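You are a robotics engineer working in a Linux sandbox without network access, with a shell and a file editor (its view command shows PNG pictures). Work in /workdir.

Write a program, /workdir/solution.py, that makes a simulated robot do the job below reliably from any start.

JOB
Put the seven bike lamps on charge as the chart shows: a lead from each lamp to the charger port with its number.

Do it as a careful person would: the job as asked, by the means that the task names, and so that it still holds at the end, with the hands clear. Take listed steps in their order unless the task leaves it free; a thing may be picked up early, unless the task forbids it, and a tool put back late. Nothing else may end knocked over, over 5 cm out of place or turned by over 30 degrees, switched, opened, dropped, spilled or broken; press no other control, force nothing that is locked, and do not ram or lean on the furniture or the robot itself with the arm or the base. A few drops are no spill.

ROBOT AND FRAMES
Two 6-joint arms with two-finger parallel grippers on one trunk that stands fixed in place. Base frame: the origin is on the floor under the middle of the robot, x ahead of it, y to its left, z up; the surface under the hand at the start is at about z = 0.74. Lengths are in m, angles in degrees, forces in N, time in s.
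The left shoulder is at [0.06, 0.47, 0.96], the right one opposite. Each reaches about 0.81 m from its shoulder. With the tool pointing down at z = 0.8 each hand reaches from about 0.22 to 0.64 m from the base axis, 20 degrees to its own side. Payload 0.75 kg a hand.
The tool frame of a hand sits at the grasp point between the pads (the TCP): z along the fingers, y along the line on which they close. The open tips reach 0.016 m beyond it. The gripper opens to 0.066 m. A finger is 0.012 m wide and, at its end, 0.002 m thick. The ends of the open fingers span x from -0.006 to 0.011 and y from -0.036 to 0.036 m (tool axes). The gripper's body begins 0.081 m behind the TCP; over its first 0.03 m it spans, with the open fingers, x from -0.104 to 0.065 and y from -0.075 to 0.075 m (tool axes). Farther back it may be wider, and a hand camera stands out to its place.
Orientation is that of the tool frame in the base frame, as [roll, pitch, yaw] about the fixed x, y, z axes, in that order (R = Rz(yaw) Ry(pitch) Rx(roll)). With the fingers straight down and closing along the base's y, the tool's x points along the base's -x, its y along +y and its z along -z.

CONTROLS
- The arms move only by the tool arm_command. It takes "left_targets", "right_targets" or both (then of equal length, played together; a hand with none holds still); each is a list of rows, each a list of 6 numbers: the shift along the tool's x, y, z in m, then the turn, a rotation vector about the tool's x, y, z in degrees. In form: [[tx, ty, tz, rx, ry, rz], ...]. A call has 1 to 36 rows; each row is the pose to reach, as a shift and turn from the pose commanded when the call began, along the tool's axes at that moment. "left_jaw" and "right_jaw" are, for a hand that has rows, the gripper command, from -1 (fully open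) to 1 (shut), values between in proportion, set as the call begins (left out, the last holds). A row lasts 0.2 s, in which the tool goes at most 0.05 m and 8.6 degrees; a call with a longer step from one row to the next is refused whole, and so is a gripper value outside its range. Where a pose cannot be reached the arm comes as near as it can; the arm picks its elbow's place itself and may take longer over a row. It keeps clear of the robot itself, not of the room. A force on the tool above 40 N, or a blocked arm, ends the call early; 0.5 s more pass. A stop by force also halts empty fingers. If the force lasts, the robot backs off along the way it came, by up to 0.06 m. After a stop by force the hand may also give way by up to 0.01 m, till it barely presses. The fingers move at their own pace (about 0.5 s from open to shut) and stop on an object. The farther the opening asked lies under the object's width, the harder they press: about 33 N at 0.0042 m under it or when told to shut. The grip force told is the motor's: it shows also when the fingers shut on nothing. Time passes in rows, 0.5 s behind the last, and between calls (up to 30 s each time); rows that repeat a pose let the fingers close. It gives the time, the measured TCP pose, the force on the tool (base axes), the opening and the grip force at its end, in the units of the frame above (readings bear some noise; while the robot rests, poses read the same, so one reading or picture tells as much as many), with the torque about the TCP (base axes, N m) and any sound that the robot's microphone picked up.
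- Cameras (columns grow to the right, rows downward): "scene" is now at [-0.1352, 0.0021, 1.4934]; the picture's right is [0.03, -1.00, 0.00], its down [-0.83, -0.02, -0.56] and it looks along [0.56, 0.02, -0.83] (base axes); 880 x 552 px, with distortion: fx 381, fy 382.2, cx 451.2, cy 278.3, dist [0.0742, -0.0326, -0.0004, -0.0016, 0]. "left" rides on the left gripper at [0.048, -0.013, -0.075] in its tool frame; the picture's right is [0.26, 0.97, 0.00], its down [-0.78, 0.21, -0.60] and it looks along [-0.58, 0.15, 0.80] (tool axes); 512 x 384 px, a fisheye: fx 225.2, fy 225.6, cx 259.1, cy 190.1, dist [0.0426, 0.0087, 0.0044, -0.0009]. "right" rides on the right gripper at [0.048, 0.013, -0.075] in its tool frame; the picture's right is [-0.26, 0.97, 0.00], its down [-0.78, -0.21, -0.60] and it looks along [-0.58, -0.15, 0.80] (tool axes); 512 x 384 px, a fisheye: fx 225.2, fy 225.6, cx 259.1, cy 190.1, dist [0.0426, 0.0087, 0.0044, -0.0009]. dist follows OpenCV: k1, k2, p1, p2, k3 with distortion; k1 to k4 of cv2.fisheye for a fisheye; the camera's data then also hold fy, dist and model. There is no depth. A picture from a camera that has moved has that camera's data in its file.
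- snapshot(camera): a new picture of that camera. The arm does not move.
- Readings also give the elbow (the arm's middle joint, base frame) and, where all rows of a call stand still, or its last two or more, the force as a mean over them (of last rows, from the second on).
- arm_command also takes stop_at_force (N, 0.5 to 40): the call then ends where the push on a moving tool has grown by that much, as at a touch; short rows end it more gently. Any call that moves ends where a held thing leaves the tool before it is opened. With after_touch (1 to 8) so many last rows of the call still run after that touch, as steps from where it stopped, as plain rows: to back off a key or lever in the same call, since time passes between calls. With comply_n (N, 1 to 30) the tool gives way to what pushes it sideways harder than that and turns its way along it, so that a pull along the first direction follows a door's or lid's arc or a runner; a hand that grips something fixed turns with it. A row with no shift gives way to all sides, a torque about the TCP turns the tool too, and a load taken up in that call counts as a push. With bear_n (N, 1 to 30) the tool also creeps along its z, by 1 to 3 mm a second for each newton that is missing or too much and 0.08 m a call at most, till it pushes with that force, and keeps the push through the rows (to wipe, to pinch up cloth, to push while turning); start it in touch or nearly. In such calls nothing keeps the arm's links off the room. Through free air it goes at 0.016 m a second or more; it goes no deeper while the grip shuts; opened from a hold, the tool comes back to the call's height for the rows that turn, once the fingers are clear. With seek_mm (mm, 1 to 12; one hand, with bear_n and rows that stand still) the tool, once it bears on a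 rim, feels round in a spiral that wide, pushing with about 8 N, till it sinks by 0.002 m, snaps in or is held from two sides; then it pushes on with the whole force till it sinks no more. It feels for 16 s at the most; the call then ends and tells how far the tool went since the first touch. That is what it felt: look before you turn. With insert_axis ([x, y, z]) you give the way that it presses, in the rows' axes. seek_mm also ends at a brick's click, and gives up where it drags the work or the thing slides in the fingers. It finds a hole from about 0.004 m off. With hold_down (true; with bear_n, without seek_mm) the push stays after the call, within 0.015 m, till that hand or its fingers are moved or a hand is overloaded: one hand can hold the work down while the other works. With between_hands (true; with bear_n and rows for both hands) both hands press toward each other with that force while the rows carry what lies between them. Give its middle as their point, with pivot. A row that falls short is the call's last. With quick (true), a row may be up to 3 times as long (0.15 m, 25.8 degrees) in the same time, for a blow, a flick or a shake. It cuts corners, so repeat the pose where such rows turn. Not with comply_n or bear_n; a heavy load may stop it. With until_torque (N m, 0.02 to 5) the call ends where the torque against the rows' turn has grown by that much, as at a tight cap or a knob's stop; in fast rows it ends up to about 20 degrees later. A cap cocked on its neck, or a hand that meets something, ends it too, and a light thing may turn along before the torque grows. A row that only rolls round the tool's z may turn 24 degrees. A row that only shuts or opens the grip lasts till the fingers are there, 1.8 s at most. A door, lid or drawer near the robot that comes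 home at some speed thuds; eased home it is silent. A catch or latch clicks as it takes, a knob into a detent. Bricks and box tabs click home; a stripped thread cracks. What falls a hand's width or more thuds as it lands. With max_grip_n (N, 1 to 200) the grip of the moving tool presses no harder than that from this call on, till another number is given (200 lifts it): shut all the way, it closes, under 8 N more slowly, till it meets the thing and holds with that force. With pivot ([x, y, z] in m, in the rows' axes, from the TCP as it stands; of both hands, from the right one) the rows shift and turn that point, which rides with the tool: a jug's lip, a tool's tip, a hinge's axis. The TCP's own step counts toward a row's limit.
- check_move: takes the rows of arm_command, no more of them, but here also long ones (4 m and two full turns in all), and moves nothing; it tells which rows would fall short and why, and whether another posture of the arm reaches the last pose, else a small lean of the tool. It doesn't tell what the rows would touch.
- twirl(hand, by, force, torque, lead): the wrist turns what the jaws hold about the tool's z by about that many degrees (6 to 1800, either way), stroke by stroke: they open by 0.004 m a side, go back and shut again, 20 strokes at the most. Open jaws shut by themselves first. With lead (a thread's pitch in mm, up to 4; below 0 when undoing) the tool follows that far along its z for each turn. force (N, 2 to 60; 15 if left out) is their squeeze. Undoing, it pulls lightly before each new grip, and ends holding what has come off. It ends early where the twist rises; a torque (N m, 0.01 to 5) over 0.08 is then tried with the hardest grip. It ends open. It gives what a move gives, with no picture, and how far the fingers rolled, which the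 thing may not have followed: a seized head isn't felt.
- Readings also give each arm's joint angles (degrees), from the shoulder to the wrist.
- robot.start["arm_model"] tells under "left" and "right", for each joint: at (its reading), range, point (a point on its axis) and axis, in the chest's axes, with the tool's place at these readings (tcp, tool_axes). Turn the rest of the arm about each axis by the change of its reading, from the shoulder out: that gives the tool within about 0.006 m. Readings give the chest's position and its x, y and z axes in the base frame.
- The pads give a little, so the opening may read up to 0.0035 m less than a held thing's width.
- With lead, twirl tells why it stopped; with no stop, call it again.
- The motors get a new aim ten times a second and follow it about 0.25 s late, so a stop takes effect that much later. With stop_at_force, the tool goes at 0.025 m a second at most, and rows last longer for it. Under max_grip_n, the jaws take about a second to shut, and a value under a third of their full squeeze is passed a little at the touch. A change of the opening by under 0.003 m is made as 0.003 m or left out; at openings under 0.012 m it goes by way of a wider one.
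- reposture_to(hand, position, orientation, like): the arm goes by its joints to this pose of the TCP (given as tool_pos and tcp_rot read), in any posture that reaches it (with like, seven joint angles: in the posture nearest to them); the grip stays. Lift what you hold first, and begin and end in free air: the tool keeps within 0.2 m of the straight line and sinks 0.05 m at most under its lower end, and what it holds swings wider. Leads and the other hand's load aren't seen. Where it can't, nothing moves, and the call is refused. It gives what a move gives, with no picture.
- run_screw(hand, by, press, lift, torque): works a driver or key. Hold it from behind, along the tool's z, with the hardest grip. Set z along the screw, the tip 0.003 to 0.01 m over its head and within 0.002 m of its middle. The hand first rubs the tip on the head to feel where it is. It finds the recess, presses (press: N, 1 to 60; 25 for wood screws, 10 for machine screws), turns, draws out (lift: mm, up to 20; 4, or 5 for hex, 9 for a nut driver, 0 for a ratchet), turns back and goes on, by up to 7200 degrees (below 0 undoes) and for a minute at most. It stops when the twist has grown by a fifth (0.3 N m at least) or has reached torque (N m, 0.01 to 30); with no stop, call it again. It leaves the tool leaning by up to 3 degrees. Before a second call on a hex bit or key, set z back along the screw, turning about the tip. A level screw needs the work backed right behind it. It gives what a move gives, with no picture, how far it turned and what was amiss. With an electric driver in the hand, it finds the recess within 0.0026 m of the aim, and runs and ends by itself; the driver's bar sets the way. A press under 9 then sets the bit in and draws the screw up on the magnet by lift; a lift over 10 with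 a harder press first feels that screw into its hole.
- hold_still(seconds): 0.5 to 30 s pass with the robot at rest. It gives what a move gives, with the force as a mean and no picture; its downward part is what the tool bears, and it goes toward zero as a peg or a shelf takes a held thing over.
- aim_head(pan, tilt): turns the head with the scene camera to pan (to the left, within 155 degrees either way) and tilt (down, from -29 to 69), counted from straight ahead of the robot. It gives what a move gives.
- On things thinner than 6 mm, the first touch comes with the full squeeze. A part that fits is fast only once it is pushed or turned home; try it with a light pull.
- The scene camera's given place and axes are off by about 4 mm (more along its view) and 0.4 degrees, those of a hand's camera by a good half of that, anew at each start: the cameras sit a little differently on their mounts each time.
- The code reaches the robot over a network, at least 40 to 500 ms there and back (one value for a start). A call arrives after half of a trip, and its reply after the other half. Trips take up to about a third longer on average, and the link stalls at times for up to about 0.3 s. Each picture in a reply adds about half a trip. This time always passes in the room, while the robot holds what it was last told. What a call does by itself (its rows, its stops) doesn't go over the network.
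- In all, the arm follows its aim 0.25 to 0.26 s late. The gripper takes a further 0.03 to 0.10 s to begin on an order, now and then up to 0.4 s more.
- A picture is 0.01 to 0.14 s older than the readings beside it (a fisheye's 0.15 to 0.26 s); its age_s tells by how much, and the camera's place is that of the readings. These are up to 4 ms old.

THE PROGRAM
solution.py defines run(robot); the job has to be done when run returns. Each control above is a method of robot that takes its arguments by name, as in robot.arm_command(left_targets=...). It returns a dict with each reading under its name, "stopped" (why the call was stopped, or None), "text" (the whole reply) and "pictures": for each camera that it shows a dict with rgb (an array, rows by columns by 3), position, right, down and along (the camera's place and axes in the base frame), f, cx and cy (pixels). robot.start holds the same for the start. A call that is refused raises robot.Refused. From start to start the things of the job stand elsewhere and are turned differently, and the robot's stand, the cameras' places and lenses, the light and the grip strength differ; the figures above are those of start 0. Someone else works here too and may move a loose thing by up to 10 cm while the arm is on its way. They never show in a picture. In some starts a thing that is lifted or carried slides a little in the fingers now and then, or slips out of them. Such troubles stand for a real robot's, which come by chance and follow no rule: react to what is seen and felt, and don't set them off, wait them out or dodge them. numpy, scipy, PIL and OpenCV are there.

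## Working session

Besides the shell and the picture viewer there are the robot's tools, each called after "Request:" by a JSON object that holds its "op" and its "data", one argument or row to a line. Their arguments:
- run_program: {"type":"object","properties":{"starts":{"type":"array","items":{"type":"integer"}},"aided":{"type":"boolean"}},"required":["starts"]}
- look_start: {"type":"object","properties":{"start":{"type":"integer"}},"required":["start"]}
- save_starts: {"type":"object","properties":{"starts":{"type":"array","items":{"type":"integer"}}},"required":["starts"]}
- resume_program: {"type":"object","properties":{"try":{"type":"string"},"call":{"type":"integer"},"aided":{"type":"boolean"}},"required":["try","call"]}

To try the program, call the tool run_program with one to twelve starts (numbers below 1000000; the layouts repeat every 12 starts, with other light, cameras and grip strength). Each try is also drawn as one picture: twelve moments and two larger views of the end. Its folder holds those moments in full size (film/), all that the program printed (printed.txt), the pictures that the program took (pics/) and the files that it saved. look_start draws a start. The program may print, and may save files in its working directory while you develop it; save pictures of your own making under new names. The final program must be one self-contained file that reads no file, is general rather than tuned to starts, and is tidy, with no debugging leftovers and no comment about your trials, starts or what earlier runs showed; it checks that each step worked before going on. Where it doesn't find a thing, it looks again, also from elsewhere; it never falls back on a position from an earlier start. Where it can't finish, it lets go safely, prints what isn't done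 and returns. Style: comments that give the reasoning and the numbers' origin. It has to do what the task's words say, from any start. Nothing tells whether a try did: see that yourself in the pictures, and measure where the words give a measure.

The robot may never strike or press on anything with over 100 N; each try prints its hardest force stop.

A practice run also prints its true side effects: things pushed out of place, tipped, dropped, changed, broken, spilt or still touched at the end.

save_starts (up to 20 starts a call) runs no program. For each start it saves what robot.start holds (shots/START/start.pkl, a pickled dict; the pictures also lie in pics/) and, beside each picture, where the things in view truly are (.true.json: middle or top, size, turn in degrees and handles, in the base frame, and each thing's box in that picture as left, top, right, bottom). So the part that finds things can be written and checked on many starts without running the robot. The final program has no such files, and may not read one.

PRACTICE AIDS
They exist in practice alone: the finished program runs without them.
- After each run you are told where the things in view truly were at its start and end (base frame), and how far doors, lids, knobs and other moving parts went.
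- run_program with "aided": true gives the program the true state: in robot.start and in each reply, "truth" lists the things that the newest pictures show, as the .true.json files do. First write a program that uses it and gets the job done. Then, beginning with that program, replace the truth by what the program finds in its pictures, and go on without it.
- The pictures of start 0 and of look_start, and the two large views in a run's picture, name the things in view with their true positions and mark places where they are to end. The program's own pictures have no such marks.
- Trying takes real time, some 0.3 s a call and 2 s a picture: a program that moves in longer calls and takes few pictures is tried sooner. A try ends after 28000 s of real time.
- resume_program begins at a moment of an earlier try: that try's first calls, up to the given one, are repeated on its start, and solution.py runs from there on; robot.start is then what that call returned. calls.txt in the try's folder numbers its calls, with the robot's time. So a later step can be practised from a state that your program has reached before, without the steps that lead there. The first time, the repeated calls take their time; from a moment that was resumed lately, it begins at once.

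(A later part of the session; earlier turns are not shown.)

Request:
{"op": "run_program", "data": {
  "starts": [126,127,128,129,130,131,132,133,134,135,136,137]
}}

```text
start 126: the program ran to its end; ended at 888 s after 469 calls; force stops 0; side effects: none; picture: runs/026_start126/film.png
truly, at the start (base frame, m): black charging lead middle [0.266, 0.343, 0.742]; wide flat plug middle [0.385, 0.35, 0.745], turned -97.0 degrees; round plug middle [0.38, 0.308, 0.746], turned -97.0 degrees; black charging lead middle [0.321, 0.159, 0.742]; wide flat plug middle [0.447, 0.163, 0.745], turned -87.0 degrees; round plug middle [0.426, 0.131, 0.746], turned -95.0 degrees; black charging lead middle [0.34, 0.08, 0.742]; wide flat plug middle [0.457, 0.056, 0.745], turned -108.0 degrees; round plug middle [0.442, 0.018, 0.746], turned -113.0 degrees; black charging lead middle [0.361, -0.157, 0.743]; wide flat plug middle [0.479, -0.162, 0.745], turned -99.0 degrees; round plug middle [0.472, -0.203, 0.746], turned -103.0 degrees; white charging lead middle [0.365, 0.287, 0.742]; wide flat plug middle [0.486, 0.301, 0.745], turned -115.0 degrees; small flat plug middle [0.467, 0.264, 0.744], turned -115.0 degrees; white charging lead middle [0.319, -0.108, 0.743]
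truly, at the end (base frame, m): black charging lead middle [0.427, 0.224, 0.774]; wide flat plug middle [0.506, 0.075, 0.77], turned -92.0 degrees; round plug middle [0.505, 0.37, 0.792], turned 91.0 degrees; black charging lead middle [0.421, 0.21, 0.761]; wide flat plug middle [0.506, 0.106, 0.77], turned -91.0 degrees; round plug middle [0.507, 0.31, 0.792], turned -89.0 degrees; black charging lead middle [0.41, 0.121, 0.758]; wide flat plug middle [0.506, 0.042, 0.77], turned -90.0 degrees; round plug middle [0.507, 0.19, 0.792], turned -90.0 degrees; black charging lead middle [0.416, 0.128, 0.771]; wide flat plug middle [0.506, 0.01, 0.77], turned -90.0 degrees; round plug middle [0.507, 0.25, 0.792], turned -90.0 degrees; white charging lead middle [0.436, -0.159, 0.779]; wide flat plug middle [0.505, -0.024, 0.77], turned 95.0 degrees; small flat plug middle [0.505, -0.29, 0.792], turned 90.0 degrees; white charging lead middle [0.404, -0.117, 0.76]
All seven lamps are on charge.
sim 887 {} real 3898

start 127: the program ran to its end; ended at 765 s after 473 calls; force stops 0; side effects: none; picture: runs/026_start127/film.png
truly, at the start (base frame, m): black charging lead middle [0.282, 0.292, 0.742]; wide flat plug middle [0.379, 0.362, 0.745], turned -64.0 degrees; round plug middle [0.397, 0.324, 0.746], turned -64.0 degrees; black charging lead middle [0.29, 0.06, 0.742]; wide flat plug middle [0.382, 0.136, 0.745], turned -61.0 degrees; round plug middle [0.403, 0.099, 0.746], turned -61.0 degrees; black charging lead middle [0.363, 0.119, 0.744]; wide flat plug middle [0.48, 0.135, 0.745], turned -96.0 degrees; round plug middle [0.475, 0.093, 0.746], turned -96.0 degrees; black charging lead middle [0.287, -0.104, 0.744]; wide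 flat plug middle [0.395, -0.152, 0.746], turned -129.0 degrees; round plug middle [0.372, -0.19, 0.746], turned -123.0 degrees; white charging lead middle [0.363, 0.285, 0.744]; wide flat plug middle [0.483, 0.266, 0.745], turned -121.0 degrees; small flat plug middle [0.461, 0.23, 0.744], turned -121.0 degrees; white charging lead middle [0.354, -0.102, 0.743]
truly, at the end (base frame, m): black charging lead middle [0.428, 0.224, 0.773]; wide flat plug middle [0.506, 0.074, 0.77], turned -91.0 degrees; round plug middle [0.507, 0.37, 0.792], turned 90.0 degrees; black charging lead middle [0.411, 0.123, 0.757]; wide flat plug middle [0.506, 0.042, 0.77], turned -91.0 degrees; round plug middle [0.505, 0.19, 0.792], turned -90.0 degrees; black charging lead middle [0.426, 0.21, 0.762]; wide flat plug middle [0.506, 0.106, 0.769], turned -91.0 degrees; round plug middle [0.505, 0.31, 0.792], turned -90.0 degrees; black charging lead middle [0.416, 0.128, 0.77]; wide flat plug middle [0.506, 0.01, 0.77], turned -91.0 degrees; round plug middle [0.506, 0.25, 0.793], turned -91.0 degrees; white charging lead middle [0.413, -0.16, 0.766]; wide flat plug middle [0.506, -0.022, 0.771], turned -89.0 degrees; small flat plug middle [0.505, -0.29, 0.792], turned -92.0 degrees; white charging lead middle [0.394, -0.114, 0.758]
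All seven lamps are on charge.
sim 765 {} real 3758

start 128: the program ran to its end; ended at 873 s after 472 calls; force stops 0; side effects: none; picture: runs/026_start128/film.png
truly, at the start (base frame, m): black charging lead middle [0.387, 0.312, 0.742]; wide flat plug middle [0.501, 0.347, 0.745], turned -83.0 degrees; round plug middle [0.506, 0.306, 0.746], turned -83.0 degrees; black charging lead middle [0.293, 0.185, 0.743]; wide flat plug middle [0.405, 0.145, 0.745], turned -118.0 degrees; round plug middle [0.384, 0.108, 0.746], turned -120.0 degrees; black charging lead middle [0.318, 0.069, 0.742]; wide flat plug middle [0.434, 0.042, 0.745], turned -113.0 degrees; round plug middle [0.418, 0.004, 0.746], turned -113.0 degrees; black charging lead middle [0.339, -0.133, 0.742]; wide flat plug middle [0.456, -0.138, 0.745], turned -101.0 degrees; round plug middle [0.45, -0.179, 0.746], turned -103.0 degrees; white charging lead middle [0.348, 0.204, 0.743]; wide flat plug middle [0.451, 0.245, 0.745], turned -87.0 degrees; small flat plug middle [0.474, 0.205, 0.744], turned -80.0 degrees; white charging lead middle [0.327, -0.068, 0.743]
truly, at the end (base frame, m): black charging lead middle [0.432, 0.222, 0.769]; wide flat plug middle [0.506, 0.074, 0.771], turned -90.0 degrees; round plug middle [0.506, 0.37, 0.792], turned -90.0 degrees; black charging lead middle [0.421, 0.21, 0.762]; wide flat plug middle [0.506, 0.106, 0.77], turned -90.0 degrees; round plug middle [0.507, 0.31, 0.792], turned -90.0 degrees; black charging lead middle [0.41, 0.122, 0.758]; wide flat plug middle [0.506, 0.042, 0.77], turned -91.0 degrees; round plug middle [0.507, 0.19, 0.792], turned -89.0 degrees; black charging lead middle [0.416, 0.128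, 0.767]; wide flat plug middle [0.505, 0.011, 0.77], turned -92.0 degrees; round plug middle [0.507, 0.25, 0.792], turned -90.0 degrees; white charging lead middle [0.413, -0.156, 0.767]; wide flat plug middle [0.506, -0.022, 0.771], turned -91.0 degrees; small flat plug middle [0.505, -0.29, 0.792], turned -91.0 degrees; white charging lead middle [0.394, -0.115, 0.758]
All seven lamps are on charge.
sim 872 {} real 3907

start 129: the program ran to its end; ended at 733 s after 436 calls; force stops 0; side effects: none; picture: runs/026_start129/film.png
truly, at the start (base frame, m): black charging lead middle [0.333, 0.39, 0.742]; wide flat plug middle [0.452, 0.389, 0.745], turned -100.0 degrees; round plug middle [0.445, 0.348, 0.746], turned -100.0 degrees; black charging lead middle [0.305, 0.13, 0.742]; wide flat plug middle [0.426, 0.162, 0.745], turned -73.0 degrees; round plug middle [0.415, 0.129, 0.746], turned -82.0 degrees; black charging lead middle [0.333, 0.051, 0.742]; wide flat plug middle [0.448, 0.078, 0.745], turned -84.0 degrees; round plug middle [0.452, 0.037, 0.746], turned -88.0 degrees; black charging lead middle [0.358, -0.197, 0.742]; wide flat plug middle [0.45, -0.142, 0.745], turned -80.0 degrees; round plug middle [0.485, -0.174, 0.746], turned -73.0 degrees; white charging lead middle [0.384, 0.19, 0.742]; wide flat plug middle [0.495, 0.233, 0.745], turned -79.0 degrees; small flat plug middle [0.502, 0.191, 0.744], turned -79.0 degrees; white charging lead middle [0.283, -0.057, 0.742]
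truly, at the end (base frame, m): black charging lead middle [0.427, 0.223, 0.777]; wide flat plug middle [0.506, 0.074, 0.77], turned -91.0 degrees; round plug middle [0.507, 0.37, 0.792], turned 90.0 degrees; black charging lead middle [0.424, 0.212, 0.755]; wide flat plug middle [0.506, 0.107, 0.769], turned -93.0 degrees; round plug middle [0.506, 0.31, 0.791], turned -90.0 degrees; black charging lead middle [0.41, 0.122, 0.758]; wide flat plug middle [0.506, 0.042, 0.77], turned -91.0 degrees; round plug middle [0.507, 0.19, 0.792], turned -89.0 degrees; black charging lead middle [0.414, 0.128, 0.77]; wide flat plug middle [0.506, 0.01, 0.77], turned -91.0 degrees; round plug middle [0.507, 0.25, 0.792], turned -90.0 degrees; white charging lead middle [0.367, -0.051, 0.749]; wide flat plug middle [0.506, -0.054, 0.771], turned -90.0 degrees; small flat plug middle [0.441, -0.063, 0.744], turned -64.0 degrees; white charging lead middle [0.363, -0.155, 0.754]
Not done: lamp 5 not on charge.
sim 733 {} real 3420

start 130: the program ran to its end; ended at 824 s after 480 calls; force stops 0; side effects: none; picture: runs/026_start130/film.png
truly, at the start (base frame, m): black charging lead middle [0.308, 0.41, 0.742]; wide flat plug middle [0.419, 0.366, 0.745], turned -122.0 degrees; round plug middle [0.396, 0.33, 0.746], turned -122.0 degrees; black charging lead middle [0.323, 0.165, 0.742]; wide flat plug middle [0.44, 0.142, 0.745], turned -112.0 degrees; round plug middle [0.425, 0.102, 0.746], turned -112.0 degrees; black charging lead middle [0.283, 0.053, 0.742]; wide flat plug middle [0.41, 0.047, 0.745], turned -100.0 degrees; round plug middle [0.386, 0.018, 0.746], turned -93.0 degrees; black charging lead middle [0.311, -0.177, 0.742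]; wide flat plug middle [0.426, -0.147, 0.745], turned -86.0 degrees; round plug middle [0.429, -0.189, 0.746], turned -86.0 degrees; white charging lead middle [0.349, 0.265, 0.742]; wide flat plug middle [0.465, 0.24, 0.745], turned -112.0 degrees; small flat plug middle [0.448, 0.201, 0.744], turned -112.0 degrees; white charging lead middle [0.342, -0.03, 0.742]
truly, at the end (base frame, m): black charging lead middle [0.428, 0.225, 0.769]; wide flat plug middle [0.506, 0.075, 0.77], turned -92.0 degrees; round plug middle [0.506, 0.37, 0.793], turned 94.0 degrees; black charging lead middle [0.42, 0.211, 0.762]; wide flat plug middle [0.505, 0.107, 0.77], turned -92.0 degrees; round plug middle [0.506, 0.31, 0.792], turned -89.0 degrees; black charging lead middle [0.41, 0.122, 0.761]; wide flat plug middle [0.506, 0.042, 0.77], turned -91.0 degrees; round plug middle [0.505, 0.19, 0.792], turned -90.0 degrees; black charging lead middle [0.413, 0.128, 0.768]; wide flat plug middle [0.505, 0.011, 0.77], turned -93.0 degrees; round plug middle [0.507, 0.25, 0.792], turned -89.0 degrees; white charging lead middle [0.413, -0.156, 0.766]; wide flat plug middle [0.506, -0.022, 0.771], turned -90.0 degrees; small flat plug middle [0.505, -0.29, 0.792], turned -91.0 degrees; white charging lead middle [0.394, -0.114, 0.758]
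All seven lamps are on charge.
sim 823 {} real 3824

start 131: the program ran to its end; ended at 976 s after 485 calls; force stops 0; side effects: none; picture: runs/026_start131/film.png
truly, at the start (base frame, m): black charging lead middle [0.301, 0.308, 0.742]; wide flat plug middle [0.418, 0.325, 0.745], turned -92.0 degrees; round plug middle [0.417, 0.283, 0.746], turned -92.0 degrees; black charging lead middle [0.353, 0.147, 0.742]; wide flat plug middle [0.472, 0.151, 0.745], turned -98.0 degrees; round plug middle [0.466, 0.109, 0.746], turned -98.0 degrees; black charging lead middle [0.325, 0.034, 0.742]; wide flat plug middle [0.444, 0.029, 0.745], turned -102.0 degrees; round plug middle [0.435, -0.012, 0.746], turned -103.0 degrees; black charging lead middle [0.349, -0.16, 0.743]; wide flat plug middle [0.462, -0.152, 0.745], turned -96.0 degrees; round plug middle [0.469, -0.193, 0.746], turned -98.0 degrees; white charging lead middle [0.38, 0.246, 0.742]; wide flat plug middle [0.5, 0.231, 0.745], turned -119.0 degrees; small flat plug middle [0.479, 0.194, 0.744], turned -119.0 degrees; white charging lead middle [0.307, -0.102, 0.743]
truly, at the end (base frame, m): black charging lead middle [0.415, 0.203, 0.763]; wide flat plug middle [0.506, 0.106, 0.77], turned -90.0 degrees; round plug middle [0.507, 0.31, 0.792], turned -90.0 degrees; black charging lead middle [0.42, 0.134, 0.759]; wide flat plug middle [0.506, 0.042, 0.77], turned -92.0 degrees; round plug middle [0.507, 0.19, 0.792], turned -89.0 degrees; black charging lead middle [0.431, 0.135, 0.769]; wide flat plug middle [0.506, 0.01, 0.77], turned -91.0 degrees; round plug middle [0.507, 0.25, 0.792], turned -89.0 degrees; black charging lead middle [0.424, 0.217, 0.771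]; wide flat plug middle [0.506, 0.074, 0.77], turned -91.0 degrees; round plug middle [0.507, 0.37, 0.792], turned -90.0 degrees; white charging lead middle [0.413, -0.158, 0.767]; wide flat plug middle [0.506, -0.022, 0.771], turned -90.0 degrees; small flat plug middle [0.505, -0.29, 0.792], turned -92.0 degrees; white charging lead middle [0.405, -0.117, 0.76]
All seven lamps are on charge.
sim 975 {} real 4274

start 132: the program ran to its end; ended at 724 s after 467 calls; force stops 0; side effects: none; picture: runs/026_start132/film.png
truly, at the start (base frame, m): black charging lead middle [0.313, 0.258, 0.743]; wide flat plug middle [0.4, 0.34, 0.745], turned -54.0 degrees; round plug middle [0.423, 0.305, 0.746], turned -57.0 degrees; black charging lead middle [0.298, 0.153, 0.744]; wide flat plug middle [0.422, 0.128, 0.745], turned -103.0 degrees; round plug middle [0.392, 0.097, 0.746], turned -106.0 degrees; black charging lead middle [0.294, 0.06, 0.742]; wide flat plug middle [0.41, 0.033, 0.745], turned -113.0 degrees; round plug middle [0.394, -0.006, 0.746], turned -113.0 degrees; black charging lead middle [0.377, -0.213, 0.742]; wide flat plug middle [0.476, -0.162, 0.745], turned -59.0 degrees; round plug middle [0.498, -0.198, 0.746], turned -59.0 degrees; white charging lead middle [0.307, 0.195, 0.743]; wide flat plug middle [0.417, 0.219, 0.745], turned -88.0 degrees; small flat plug middle [0.43, 0.183, 0.744], turned -93.0 degrees; white charging lead middle [0.289, -0.092, 0.742]
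truly, at the end (base frame, m): black charging lead middle [0.421, 0.21, 0.762]; wide flat plug middle [0.506, 0.106, 0.77], turned -91.0 degrees; round plug middle [0.507, 0.31, 0.792], turned -90.0 degrees; black charging lead middle [0.411, 0.12, 0.756]; wide flat plug middle [0.506, 0.043, 0.77], turned -92.0 degrees; round plug middle [0.507, 0.19, 0.792], turned -90.0 degrees; black charging lead middle [0.435, 0.133, 0.768]; wide flat plug middle [0.506, 0.01, 0.77], turned -91.0 degrees; round plug middle [0.507, 0.25, 0.792], turned -89.0 degrees; black charging lead middle [0.428, 0.223, 0.765]; wide flat plug middle [0.506, 0.074, 0.77], turned -91.0 degrees; round plug middle [0.507, 0.37, 0.792], turned -90.0 degrees; white charging lead middle [0.413, -0.156, 0.767]; wide flat plug middle [0.506, -0.022, 0.771], turned -90.0 degrees; small flat plug middle [0.505, -0.29, 0.792], turned -91.0 degrees; white charging lead middle [0.394, -0.118, 0.758]
All seven lamps are on charge.
sim 723 {} real 3725

start 133: the program ran to its end; ended at 817 s after 517 calls; force stops 1, the hardest at 40 N; side effects: none; picture: runs/026_start133/film.png
truly, at the start (base frame, m): black charging lead middle [0.311, 0.365, 0.743]; wide flat plug middle [0.446, 0.357, 0.745], turned -96.0 degrees; round plug middle [0.399, 0.323, 0.746], turned -90.0 degrees; black charging lead middle [0.344, 0.08, 0.742]; wide flat plug middle [0.43, 0.162, 0.745], turned -57.0 degrees; round plug middle [0.453, 0.127, 0.746], turned -57.0 degrees; black charging lead middle [0.293, -0.023, 0.743]; wide flat plug middle [0.403, 0.04, 0.745], turned -66.0 degrees; round plug middle [0.398, 0.003, 0.746], turned -62.0 degrees; black charging lead middle [0.343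, -0.2, 0.742]; wide flat plug middle [0.437, -0.132, 0.745], turned -58.0 degrees; round plug middle [0.46, -0.168, 0.746], turned -58.0 degrees; white charging lead middle [0.358, 0.284, 0.742]; wide flat plug middle [0.474, 0.262, 0.745], turned -108.0 degrees; small flat plug middle [0.459, 0.224, 0.744], turned -114.0 degrees; white charging lead middle [0.328, -0.073, 0.742]
truly, at the end (base frame, m): black charging lead middle [0.429, 0.225, 0.768]; wide flat plug middle [0.506, 0.074, 0.77], turned -90.0 degrees; round plug middle [0.506, 0.37, 0.792], turned 91.0 degrees; black charging lead middle [0.422, 0.21, 0.759]; wide flat plug middle [0.506, 0.106, 0.77], turned -91.0 degrees; round plug middle [0.507, 0.31, 0.792], turned -90.0 degrees; black charging lead middle [0.41, 0.12, 0.758]; wide flat plug middle [0.506, 0.042, 0.77], turned -92.0 degrees; round plug middle [0.507, 0.19, 0.792], turned -89.0 degrees; black charging lead middle [0.414, 0.128, 0.771]; wide flat plug middle [0.506, 0.01, 0.77], turned -91.0 degrees; round plug middle [0.507, 0.25, 0.792], turned -90.0 degrees; white charging lead middle [0.413, -0.156, 0.767]; wide flat plug middle [0.506, -0.022, 0.771], turned -90.0 degrees; small flat plug middle [0.505, -0.29, 0.792], turned -91.0 degrees; white charging lead middle [0.394, -0.115, 0.758]
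All seven lamps are on charge.
sim 816 {} real 3883

start 134: the program ran to its end; ended at 860 s after 535 calls; force stops 0; side effects: none; picture: runs/026_start134/film.png
truly, at the start (base frame, m): black charging lead middle [0.346, 0.333, 0.742]; wide flat plug middle [0.454, 0.383, 0.745], turned -75.0 degrees; round plug middle [0.464, 0.343, 0.746], turned -75.0 degrees; black charging lead middle [0.333, 0.117, 0.742]; wide flat plug middle [0.451, 0.129, 0.745], turned -94.0 degrees; round plug middle [0.448, 0.087, 0.746], turned -94.0 degrees; black charging lead middle [0.329, -0.007, 0.742]; wide flat plug middle [0.436, 0.046, 0.745], turned -74.0 degrees; round plug middle [0.447, 0.005, 0.746], turned -74.0 degrees; black charging lead middle [0.353, -0.225, 0.743]; wide flat plug middle [0.446, -0.151, 0.745], turned -61.0 degrees; round plug middle [0.467, -0.187, 0.746], turned -61.0 degrees; white charging lead middle [0.317, 0.247, 0.742]; wide flat plug middle [0.435, 0.239, 0.745], turned -104.0 degrees; small flat plug middle [0.424, 0.198, 0.744], turned -104.0 degrees; white charging lead middle [0.353, -0.089, 0.742]
truly, at the end (base frame, m): black charging lead middle [0.443, 0.232, 0.77]; wide flat plug middle [0.506, 0.074, 0.77], turned -91.0 degrees; round plug middle [0.507, 0.37, 0.792], turned -90.0 degrees; black charging lead middle [0.422, 0.209, 0.758]; wide flat plug middle [0.506, 0.106, 0.77], turned -91.0 degrees; round plug middle [0.507, 0.31, 0.791], turned -89.0 degrees; black charging lead middle [0.41, 0.122, 0.76]; wide flat plug middle [0.506, 0.042, 0.77], turned -91.0 degrees; round plug middle [0.507, 0.19, 0.792], turned -89.0 degrees; black charging lead middle [0.414, 0.128,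 0.766]; wide flat plug middle [0.506, 0.011, 0.77], turned -94.0 degrees; round plug middle [0.507, 0.25, 0.792], turned -89.0 degrees; white charging lead middle [0.413, -0.156, 0.766]; wide flat plug middle [0.505, -0.022, 0.771], turned -91.0 degrees; small flat plug middle [0.505, -0.289, 0.792], turned -91.0 degrees; white charging lead middle [0.394, -0.116, 0.758]
All seven lamps are on charge.
sim 860 {} real 4302

start 135: the program ran to its end; ended at 929 s after 478 calls; force stops 0; side effects: none; picture: runs/026_start135/film.png
truly, at the start (base frame, m): black charging lead middle [0.377, 0.302, 0.742]; wide flat plug middle [0.493, 0.325, 0.745], turned -89.0 degrees; round plug middle [0.495, 0.283, 0.746], turned -89.0 degrees; black charging lead middle [0.281, 0.108, 0.742]; wide flat plug middle [0.391, 0.152, 0.745], turned -78.0 degrees; round plug middle [0.4, 0.111, 0.746], turned -78.0 degrees; black charging lead middle [0.333, 0.013, 0.742]; wide flat plug middle [0.448, 0.044, 0.745], turned -85.0 degrees; round plug middle [0.452, 0.002, 0.746], turned -85.0 degrees; black charging lead middle [0.308, -0.205, 0.742]; wide flat plug middle [0.406, -0.137, 0.745], turned -65.0 degrees; round plug middle [0.423, -0.175, 0.746], turned -65.0 degrees; white charging lead middle [0.272, 0.184, 0.742]; wide flat plug middle [0.374, 0.245, 0.745], turned -69.0 degrees; small flat plug middle [0.388, 0.205, 0.744], turned -69.0 degrees; white charging lead middle [0.335, -0.083, 0.742]
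truly, at the end (base frame, m): black charging lead middle [0.423, 0.217, 0.771]; wide flat plug middle [0.506, 0.074, 0.77], turned -90.0 degrees; round plug middle [0.506, 0.369, 0.793], turned 92.0 degrees; black charging lead middle [0.422, 0.21, 0.759]; wide flat plug middle [0.506, 0.106, 0.77], turned -91.0 degrees; round plug middle [0.507, 0.31, 0.792], turned -89.0 degrees; black charging lead middle [0.411, 0.122, 0.756]; wide flat plug middle [0.506, 0.042, 0.77], turned -91.0 degrees; round plug middle [0.507, 0.19, 0.792], turned -90.0 degrees; black charging lead middle [0.429, 0.132, 0.772]; wide flat plug middle [0.506, 0.01, 0.77], turned -90.0 degrees; round plug middle [0.507, 0.25, 0.792], turned -89.0 degrees; white charging lead middle [0.413, -0.156, 0.766]; wide flat plug middle [0.505, -0.022, 0.771], turned -91.0 degrees; small flat plug middle [0.505, -0.29, 0.792], turned -91.0 degrees; white charging lead middle [0.394, -0.116, 0.758]
All seven lamps are on charge.
sim 928 {} real 4108

start 136: the program ran to its end; ended at 778 s after 492 calls; force stops 0; side effects: none; picture: runs/026_start136/film.png
truly, at the start (base frame, m): black charging lead middle [0.302, 0.287, 0.743]; wide flat plug middle [0.4, 0.354, 0.745], turned -66.0 degrees; round plug middle [0.417, 0.316, 0.746], turned -69.0 degrees; black charging lead middle [0.29, 0.187, 0.744]; wide flat plug middle [0.397, 0.135, 0.745], turned -124.0 degrees; round plug middle [0.373, 0.101, 0.746], turned -125.0 degrees; black charging lead middle [0.351, 0.035, 0.742]; wide flat plug middle [0.469, 0.056, 0.745], turned -90.0 degrees; round plug middle [0.469, 0.014, 0.746], turned -90.0 degrees; black charging lead middle [0.36, -0.164, 0.744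]; wide flat plug middle [0.475, -0.129, 0.745], turned -81.0 degrees; round plug middle [0.478, -0.171, 0.746], turned -81.0 degrees; white charging lead middle [0.286, 0.236, 0.745]; wide flat plug middle [0.398, 0.264, 0.745], turned -86.0 degrees; small flat plug middle [0.405, 0.224, 0.744], turned -90.0 degrees; white charging lead middle [0.297, -0.104, 0.742]
truly, at the end (base frame, m): black charging lead middle [0.432, 0.221, 0.77]; wide flat plug middle [0.506, 0.074, 0.77], turned -90.0 degrees; round plug middle [0.507, 0.37, 0.792], turned -89.0 degrees; black charging lead middle [0.419, 0.209, 0.763]; wide flat plug middle [0.506, 0.106, 0.77], turned -91.0 degrees; round plug middle [0.506, 0.31, 0.792], turned -90.0 degrees; black charging lead middle [0.41, 0.122, 0.759]; wide flat plug middle [0.506, 0.042, 0.77], turned -91.0 degrees; round plug middle [0.507, 0.19, 0.792], turned -89.0 degrees; black charging lead middle [0.414, 0.128, 0.767]; wide flat plug middle [0.506, 0.01, 0.77], turned -92.0 degrees; round plug middle [0.506, 0.25, 0.793], turned -90.0 degrees; white charging lead middle [0.411, -0.154, 0.765]; wide flat plug middle [0.505, -0.022, 0.771], turned -90.0 degrees; small flat plug middle [0.504, -0.288, 0.791], turned -95.0 degrees; white charging lead middle [0.393, -0.117, 0.758]
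All seven lamps are on charge.
sim 777 {} real 3772

start 137: the program ran to its end; ended at 1191 s after 655 calls; force stops 1, the hardest at 43 N; side effects: none; picture: runs/026_start137/film.png
truly, at the start (base frame, m): black charging lead middle [0.357, 0.381, 0.742]; wide flat plug middle [0.475, 0.394, 0.745], turned -94.0 degrees; round plug middle [0.472, 0.352, 0.746], turned -94.0 degrees; black charging lead middle [0.342, 0.077, 0.744]; wide flat plug middle [0.447, 0.146, 0.745], turned -67.0 degrees; round plug middle [0.451, 0.105, 0.746], turned -66.0 degrees; black charging lead middle [0.29, 0.008, 0.744]; wide flat plug middle [0.402, 0.047, 0.745], turned -83.0 degrees; round plug middle [0.41, 0.006, 0.746], turned -82.0 degrees; black charging lead middle [0.366, -0.166, 0.742]; wide flat plug middle [0.485, -0.157, 0.745], turned -96.0 degrees; round plug middle [0.48, -0.199, 0.746], turned -96.0 degrees; white charging lead middle [0.332, 0.187, 0.742]; wide flat plug middle [0.442, 0.233, 0.745], turned -77.0 degrees; small flat plug middle [0.45, 0.192, 0.744], turned -77.0 degrees; white charging lead middle [0.353, 0.01, 0.743]
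truly, at the end (base frame, m): black charging lead middle [0.413, 0.216, 0.765]; wide flat plug middle [0.506, 0.106, 0.77], turned -91.0 degrees; round plug middle [0.507, 0.31, 0.791], turned 88.0 degrees; black charging lead middle [0.413, 0.125, 0.758]; wide flat plug middle [0.506, 0.043, 0.77], turned -93.0 degrees; round plug middle [0.507, 0.19, 0.792], turned -89.0 degrees; black charging lead middle [0.426, 0.217, 0.774]; wide flat plug middle [0.506, 0.074, 0.77], turned -91.0 degrees; round plug middle [0.506, 0.37, 0.793], turned -90.0 degrees; black charging lead middle [0.431, 0.134, 0.772]; wide flat plug middle [0.506, 0.01, 0.77], turned -91.0 degrees; round plug middle [0.507, 0.25, 0.792], turned -89.0 degrees; white charging lead middle [0.412, -0.156, 0.767]; wide flat plug middle [0.506, -0.022, 0.771], turned -90.0 degrees; small flat plug middle [0.504, -0.29, 0.792], turned -91.0 degrees; white charging lead middle [0.407, -0.123, 0.76]
All seven lamps are on charge.
sim 1190 {} real 5299
```

```bash
cd /workdir; cat summ.py | head -30; python summ.py 026 129; head -40 runs/026_start129/log.txt | cut -c1-330
```

```text
import sys,glob,re
K={'black wide':'Bw','white wide':'Ww','round':'R','small flat':'S'}
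for d in sorted(glob.glob('runs/%s_*'%sys.argv[1])):
    if len(sys.argv)>2 and d.split('start')[-1] not in sys.argv[2:]: continue
    out=[]
    for l in open(d+'/log.txt'):
        m=re.search(r'== connect (.*) socket (\d+) attempt (\d+) t ([\d.]+)',l)
        if m: out.append('\n  %s %s%s:'%(m[4].split('.')[0],K[m[1]],m[2]) if m[3]=='0' else '|'); continue
        if '-- shift' in l: out.append('sh'+[v for k,v in K.items() if k in l][0])
        elif ' take ' in l: out.append('g'+l.split()[-1])
        elif 'PROBE' in l: out.append('SNAP' if 'PROBE snap' in l else 'o')
        elif 'BEAR' in l: out.append('b')
        elif 'DRIVE' in l: out.append('d')
        elif 'SHORT' in l: out.append('SHORT')
        elif 'NO RESYNC' in l: out.append('NORESYNC')
        elif l[5:].startswith('END') or 'Traceback' in l: out.append(l[5:].strip())
        elif 'ROOM' in l: out.append('\n  room')
        elif ' tip ' in l: out.append('TIP')
        elif l[5:].startswith('CHECK'): out.append('CHECK')
        elif 'SEEK' in l: out.append('SNAP' if 'SEEK snap' in l else 'k')
        elif ' press ' in l: out.append('p')
        elif 'HEARD' in l and 'snap' in l: out.append('!')
        elif 'HEARD' in l: out.append(l.split()[-1])
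        elif 'regrip' in l: out.append('rg')
        elif 'spot' in l: out.append('lay')
        elif 'PUT OFF' in l or 'DOUBT' in l: out.append(l[5:].strip())
        elif 'hover' in l and float(re.search(r'match (-?[\d.]+)',l)[1])<0.5: out.append('nohover')
        elif ' view ' in l: out.append('v')
    s=' '.join(out).replace('! SNAP','K!').replace('v v','vv').replace('v v','vv').replace('p p','pp').replace('p p','pp').replace('p !','p!').replace('! p','p!').replace('! d','d!').replace('d d','dd').replace('d d','dd').replace('o d','od')
    print(d.split('_')[-1],s.replace('\n ',' ;'))
start129 vvvvvvvvvvvvvvvvvvvvvvvv  ; room v shWw v g16.8 lay vv  ; 154 R8: v g10.6 K!  ; 192 Bw0: v g16.8 od! v  ; 229 R10: v g10.6 K!  ; 268 Bw2: v g16.8 odd! v shBw v g17.0 lay vv  ; 362 Bw3: v g16.8 od!  ; 394 R9: v g10.6 K! v  ; 439 Bw1: v g16.8 odd!  ; 476 R7: v g10.1 K! v  ; 513 Ww6: v g16.8 od!  ; 544 S12: v g11.8 odd! v shWw v g16.8 lay v  ; 640 S11: v g11.8 odd!  ; 675 Ww5: v g16.8 odd! CHECK DOUBTFUL black wide 0 END 12 sim 733 real 3420
   3 station [510.3  11.3 740. ] -0.1623000222584297 13.301911
   5 calibrate right 18
   7 calibrate right 13
   9 calibrate right 5
  11 view 0.424 -0.278 be(440,-141,11)0.91 we(390,-29,1)0.84 we(451,-262,-5)0.78 we(456,-222,0)0.91 st(391,-71,2)0.92 st(390,-27,9)0.79 st(453,-262,-3)0.92 st(456,-222,-1)0.60 st(456,-222,-1)0.61 we(452,-262,-3)0.78 st(390,-28,4)0.81
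  13 view 0.425 -0.178 be(438,80,9)0.84 be(440,-140,10)0.86 be(442,37,-2)0.63 rd(442,39,2)0.87 rd(475,-173,18)0.90 we(390,-29,1)0.92 we(457,-223,-2)0.89 st(390,-27,7)0.64 st(392,-72,2)0.93 st(452,-264,-8)0.94 we(452,-263,-6)0.82 rd(438,78,7)0.60 be(442,37,-1)0.64
  15 view 0.425 -0.048 be(415,164,18)0.86 be(437,80,7)0.91 be(439,-140,10)0.87 be(474,-171,21)0.63 rd(405,131,10)0.89 rd(442,39,2)0.90 rd(474,-173,17)0.89 we(390,-30,1)0.90 we(391,-72,2)0.93 we(451,-264,-8)0.84 we(456,-224,-3)0.92 st(391,-73,1)0.95 st(451,-265,-8)0.89 st(456,-225,-6)0.84 st(392,-73,1)0.95 st(456,-225,-4)0.87 we(
  18 calibrate left 20
  20 calibrate left 14
  22 calibrate left 11
  24 view 0.426 0.342 be(406,133,11)0.72 be(417,165,18)0.87 be(439,79,2)0.85 be(444,391,-11)0.91 rd(406,131,6)0.88 rd(437,349,-11)0.95 be(406,133,10)0.74
  26 view 0.426 0.222 be(418,164,18)0.62 be(439,79,4)0.95 be(443,41,5)0.67 be(444,390,-10)0.93 rd(407,131,8)0.92 rd(437,349,-10)0.93 rd(444,39,-0)0.91 we(391,-30,1)0.87 we(487,234,11)0.94 st(392,-33,-2)0.85 st(494,193,10)0.93 st(391,-33,-1)0.86 be(443,41,4)0.67
  28 view 0.425 0.082 be(417,164,18)0.89 be(439,80,7)0.88 be(440,-140,10)0.88 be(475,-171,20)0.69 rd(407,131,8)0.94 rd(437,349,-9)0.86 rd(443,39,1)0.96 rd(476,-172,13)0.83 we(391,-30,1)0.92 we(486,234,10)0.94 we(494,193,12)0.68 st(391,-32,-1)0.90 st(393,-72,1)0.94 st(486,235,11)0.89 st(493,193,9)0.95 st(486,235,12)0.89 st(391,-3
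  30 view 0.360 0.081 be(417,164,18)0.90 be(438,80,7)0.92 rd(407,131,8)0.93 rd(437,349,-9)0.85 rd(444,39,1)0.96 we(392,-31,-0)0.92 st(392,-72,2)0.93 st(393,-31,-0)0.82 st(393,-31,-0)0.83 be(436,348,-12)0.61
  32 view 0.360 0.221 be(417,164,18)0.84 be(444,391,-10)0.92 rd(437,349,-10)0.95 we(392,-31,-0)0.85 we(487,234,10)0.92 st(392,-33,-3)0.84 st(486,235,11)0.69 st(493,192,10)0.94 st(487,235,11)0.70 be(436,347,-14)0.61 st(392,-33,-2)0.84
  34 view 0.360 0.361 be(417,164,14)0.83 be(445,391,-10)0.95 rd(406,131,4)0.85 rd(437,349,-10)0.95 be(406,133,9)0.63
  37 view 0.360 -0.059 be(440,-141,10)0.88 we(392,-30,1)0.87 we(393,-72,2)0.78 we(451,-264,-8)0.72 we(456,-224,-3)0.90 st(393,-73,1)0.92 st(452,-265,-8)0.87 st(457,-225,-6)0.87 st(457,-225,-4)0.87 we(392,-72,2)0.79 we(451,-264,-8)0.72
  39 view 0.360 -0.199 be(440,-140,10)0.88 rd(475,-173,18)0.89 we(390,-30,1)0.88 we(456,-222,-1)0.90 st(391,-28,7)0.83 st(392,-71,3)0.88 st(451,-263,-7)0.89 st(456,-222,0)0.64 st(456,-222,-1)0.68 st(390,-28,3)0.83
  41 view 0.360 -0.339 
  43 view 0.440 0.061 be(416,164,18)0.82 be(438,80,7)0.86 be(440,-140,9)0.86 be(474,-171,20)0.64 rd(407,132,9)0.90 rd(443,39,2)0.90 rd(476,-173,13)0.76 be(475,-172,16)0.67
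  46 view 0.440 0.161 be(418,164,18)0.71 be(436,347,-14)0.65 be(439,79,5)0.87 rd(407,131,7)0.95 rd(437,349,-9)0.89 rd(443,39,1)0.91 we(486,234,11)0.96 st(487,235,11)0.83 st(494,193,11)0.96 st(487,235,11)0.83 be(436,347,-14)0.65
  48 view 0.440 0.261 be(439,80,3)0.85 be(443,40,5)0.72 be(444,390,-10)0.93 rd(406,131,7)0.88 rd(437,349,-10)0.93 rd(443,45,8)0.70 we(487,234,9)0.92 rd(443,39,1)0.77
  50 view 0.440 0.361 be(417,164,14)0.78 be(444,391,-11)0.90 rd(437,349,-10)0.93
  52 view 0.440 -0.039 be(417,164,17)0.87 be(438,80,7)0.91 be(440,-140,9)0.89 rd(407,131,9)0.92 rd(444,39,1)0.95 st(494,193,11)0.81
  55 view 0.440 -0.139 be(438,80,10)0.80 be(440,-140,10)0.76 rd(442,39,5)0.84 rd(476,-172,18)0.86 we(456,-223,-2)0.91 st(451,-263,-7)0.92
  57 view 0.440 -0.239 be(439,-140,10)0.90 we(455,-222,-1)0.94 st(451,-263,-8)0.92
  59 view 0.440 -0.339 be(440,-141,12)0.84 we(456,-222,-0)0.90 st(451,-262,-4)0.88 st(456,-220,1)0.84 st(456,-220,0)0.83
  62 view 0.270 0.111 be(416,164,19)0.88 be(438,79,4)0.83 rd(407,131,8)0.94 rd(444,39,0)0.91 we(495,193,13)0.62 st(495,193,11)0.82 we(495,193,12)0.66
  64 view 0.270 0.311 rd(438,349,-10)0.92 we(486,233,10)0.84 st(487,233,8)0.82 st(495,192,9)0.82 st(486,233,9)0.82
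  66 view 0.270 -0.089 be(438,80,7)0.87 rd(444,39,2)0.90 we(393,-30,0)0.92 st(394,-72,1)0.93 st(393,-31,-1)0.74 st(393,-30,2)0.69
  69 view 0.270 -0.289 rd(477,-172,18)0.74 we(451,-263,-5)0.67 we(455,-222,-1)0.86 st(451,-262,-3)0.90 we(451,-262,-4)0.64
  69 ports [2 1 4 3 6 7 5] leads [('black wide', array([417.1, 163.8])), ('round', array([406.6, 131.2])), ('black wide', array([439.1,  79.3])), ('round', array([443.7,  38.8])), ('black wide', array([444.5, 390.9])), ('round', array([437. , 349.4])), ('black wide', array([ 439.7, -140.5])), ('round', array([ 475.3, -172.7])), 
  69 plan [('b', 0.16, 1), ('b', 0.08, 3), ('b', 0.39, 2), ('b', -0.14, 4), ('w', -0.22, 7), ('w', 0.23, 6)]
  69 ROOM white wide stray 0.5063087028146936 [array([486. , 233.9,  10.9]), array([494.2, 193. ,  11.4])]
  72 view 0.450 0.234 be(417,164,17)0.66 be(439,79,3)0.94 be(443,40,4)0.71 be(444,391,-11)0.96 rd(406,131,8)0.95 rd(437,349,-10)0.93 rd(443,39,-0)0.87 we(486,234,10)0.92 st(493,192,11)0.93 be(443,40,4)0.71
  72 -- shift ['white wide', 'small flat'] 0.5063087028146936 t 110.6
  74 view 0.380 0.506 
  76 hover left white wide Grip(toe=0.005, opening=0.027000000000000003, lean=10, backward=False) match 0.97 [-0.2  0.1 -0.6] at [486.2 234.1   9.8] [0. 0.] [0, 9, 14]
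  76    clear [ 0.   0.   0.   inf  inf  inf  0.   0.   0.   inf  inf  inf  0.2  0.2  0.2  0.   0.   0.  20.5 20.5 20.5] Grip(toe=np.float64(0.005), opening=0.032, lean=10, backward=False)
  79 take off [-1.4  0.5  0.2] dz 0.1 gap 16.8
```

```bash
cd /workdir; cat fin.py show.py; cat lg.sh
```

```text
"""fin.py run idx starts... : rectified scene picture number idx of each start"""
import sys,dev as D,cv2,numpy as np
from w1 import top
rows=[]; run=sys.argv[1]; S=1.3; per=3
for s in sys.argv[3:]:
    L=D.load('runs/%s_start%s'%(run,s))
    sc=[i for i,e in enumerate(L) if e[0]=='snapshot' and 'scene' in e[2]['pictures']]
    i=sc[int(sys.argv[2])]
    im=np.ascontiguousarray(top(L[i][2]['pictures']['scene'],S)); cv2.putText(im,'%s %d'%(s,i),(3,12),0,0.45,(255,0,0),1); rows.append(im)
while len(rows)%per: rows.append(rows[0]*0)
cv2.imwrite('/tmp/a.png',np.vstack([np.hstack(rows[k:k+per]) for k in range(0,len(rows),per)])[...,::-1])
"""show.py run start idx... : pictures at those call numbers (nearest picture at or before) -> /tmp/a.png"""
import sys,dev,cv2,numpy as np
L=dev.load('runs/%s_start%s'%(sys.argv[1],sys.argv[2])); ims=[]
for i in map(int,sys.argv[3:]):
    while L[i][0]!='snapshot': i-=1
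    (k,p),=L[i][2]['pictures'].items(); rgb=p['rgb']
    if k=='scene': rgb=cv2.resize(rgb[180:372,300:600] if 0 else rgb[165:390,290:590],(640,480),interpolation=cv2.INTER_CUBIC)
    else: rgb=cv2.resize(rgb,(640,480),interpolation=cv2.INTER_CUBIC)
    rgb=np.ascontiguousarray(rgb); cv2.putText(rgb,'%d %s'%(i,k),(4,18),0,0.6,(255,0,0),2); ims.append(rgb)
n=2 if len(ims) in(2,4) else 3
while len(ims)%n: ims.append(ims[0]*0)
cv2.imwrite('/tmp/a.png',np.vstack([np.hstack(ims[k:k+n]) for k in range(0,len(ims),n)])[...,::-1])
#!/bin/sh
# lg.sh run start from to [extra grep -v]
awk -v a=$3 -v b=$4 '{n=substr($0,1,4)+0} n>=a && n<=b' runs/$1_start$2/log.txt | grep -v "held\|  see\|${5:-zzzz}" | sed 's/np.float64//g; s/Grip(toe=\([-0-9.(]\{1,7\}\)[^,]*, opening=\(.\{5\}\)[^,]*,/G(\1 \2/; s/backward=//' | cut -c1-${W:-200}
```

```bash
cd /workdir; grep " ports " runs/026_start129/log.txt; grep " plan " runs/026_start129/log.txt | cut -c1-150; python show.py 026 129 11 13 15 26 28 30
```

```text
  69 ports [2 1 4 3 6 7 5] leads [('black wide', array([417.1, 163.8])), ('round', array([406.6, 131.2])), ('black wide', array([439.1,  79.3])), ('round', array([443.7,  38.8])), ('black wide', array([444.5, 390.9])), ('round', array([437. , 349.4])), ('black wide', array([ 439.7, -140.5])), ('round', array([ 475.3, -172.7])), ('white wide', array([486. , 233.9])), ('small flat', array([494.2, 193. ])), ('white wide', array([ 454.9, -222. ])), ('small flat', array([ 452. , -263.9]))]
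  69 plan [('b', 0.16, 1), ('b', 0.08, 3), ('b', 0.39, 2), ('b', -0.14, 4), ('w', -0.22, 7), ('w', 0.23, 6)]
 112 plan [('b', 0.16, 1), ('b', 0.08, 3), ('b', 0.39, 2), ('b', -0.14, 4), ('w', -0.22, 7), ('w', 0.54, 6)]
 135 plan [('b', 0.08, 3), ('b', 0.39, 2), ('b', -0.14, 4), ('w', -0.22, 7), ('w', 0.54, 6)]
 157 plan [('b', 0.08, 3), ('b', -0.14, 4), ('b', 0.39, 2), ('w', -0.22, 7), ('w', 0.54, 6)]
 181 plan [('b', -0.14, 4), ('b', 0.39, 2), ('w', -0.22, 7), ('w', 0.54, 6)]
 230 plan [('b', 0.01, 4), ('b', 0.39, 2), ('w', -0.22, 7), ('w', 0.54, 6)]
 250 plan [('b', 0.39, 2), ('w', -0.22, 7), ('w', 0.54, 6)]
 276 plan [('b', 0.08, 2), ('w', -0.22, 7), ('w', 0.54, 6)]
 296 plan [('w', -0.22, 7), ('w', 0.54, 6)]
 322 plan [('w', -0.08, 7), ('w', 0.54, 6)]
 346 plan [('w', 0.54, 6)]
 394 plan [('w', 0.03, 6)]
 418 plan []
```

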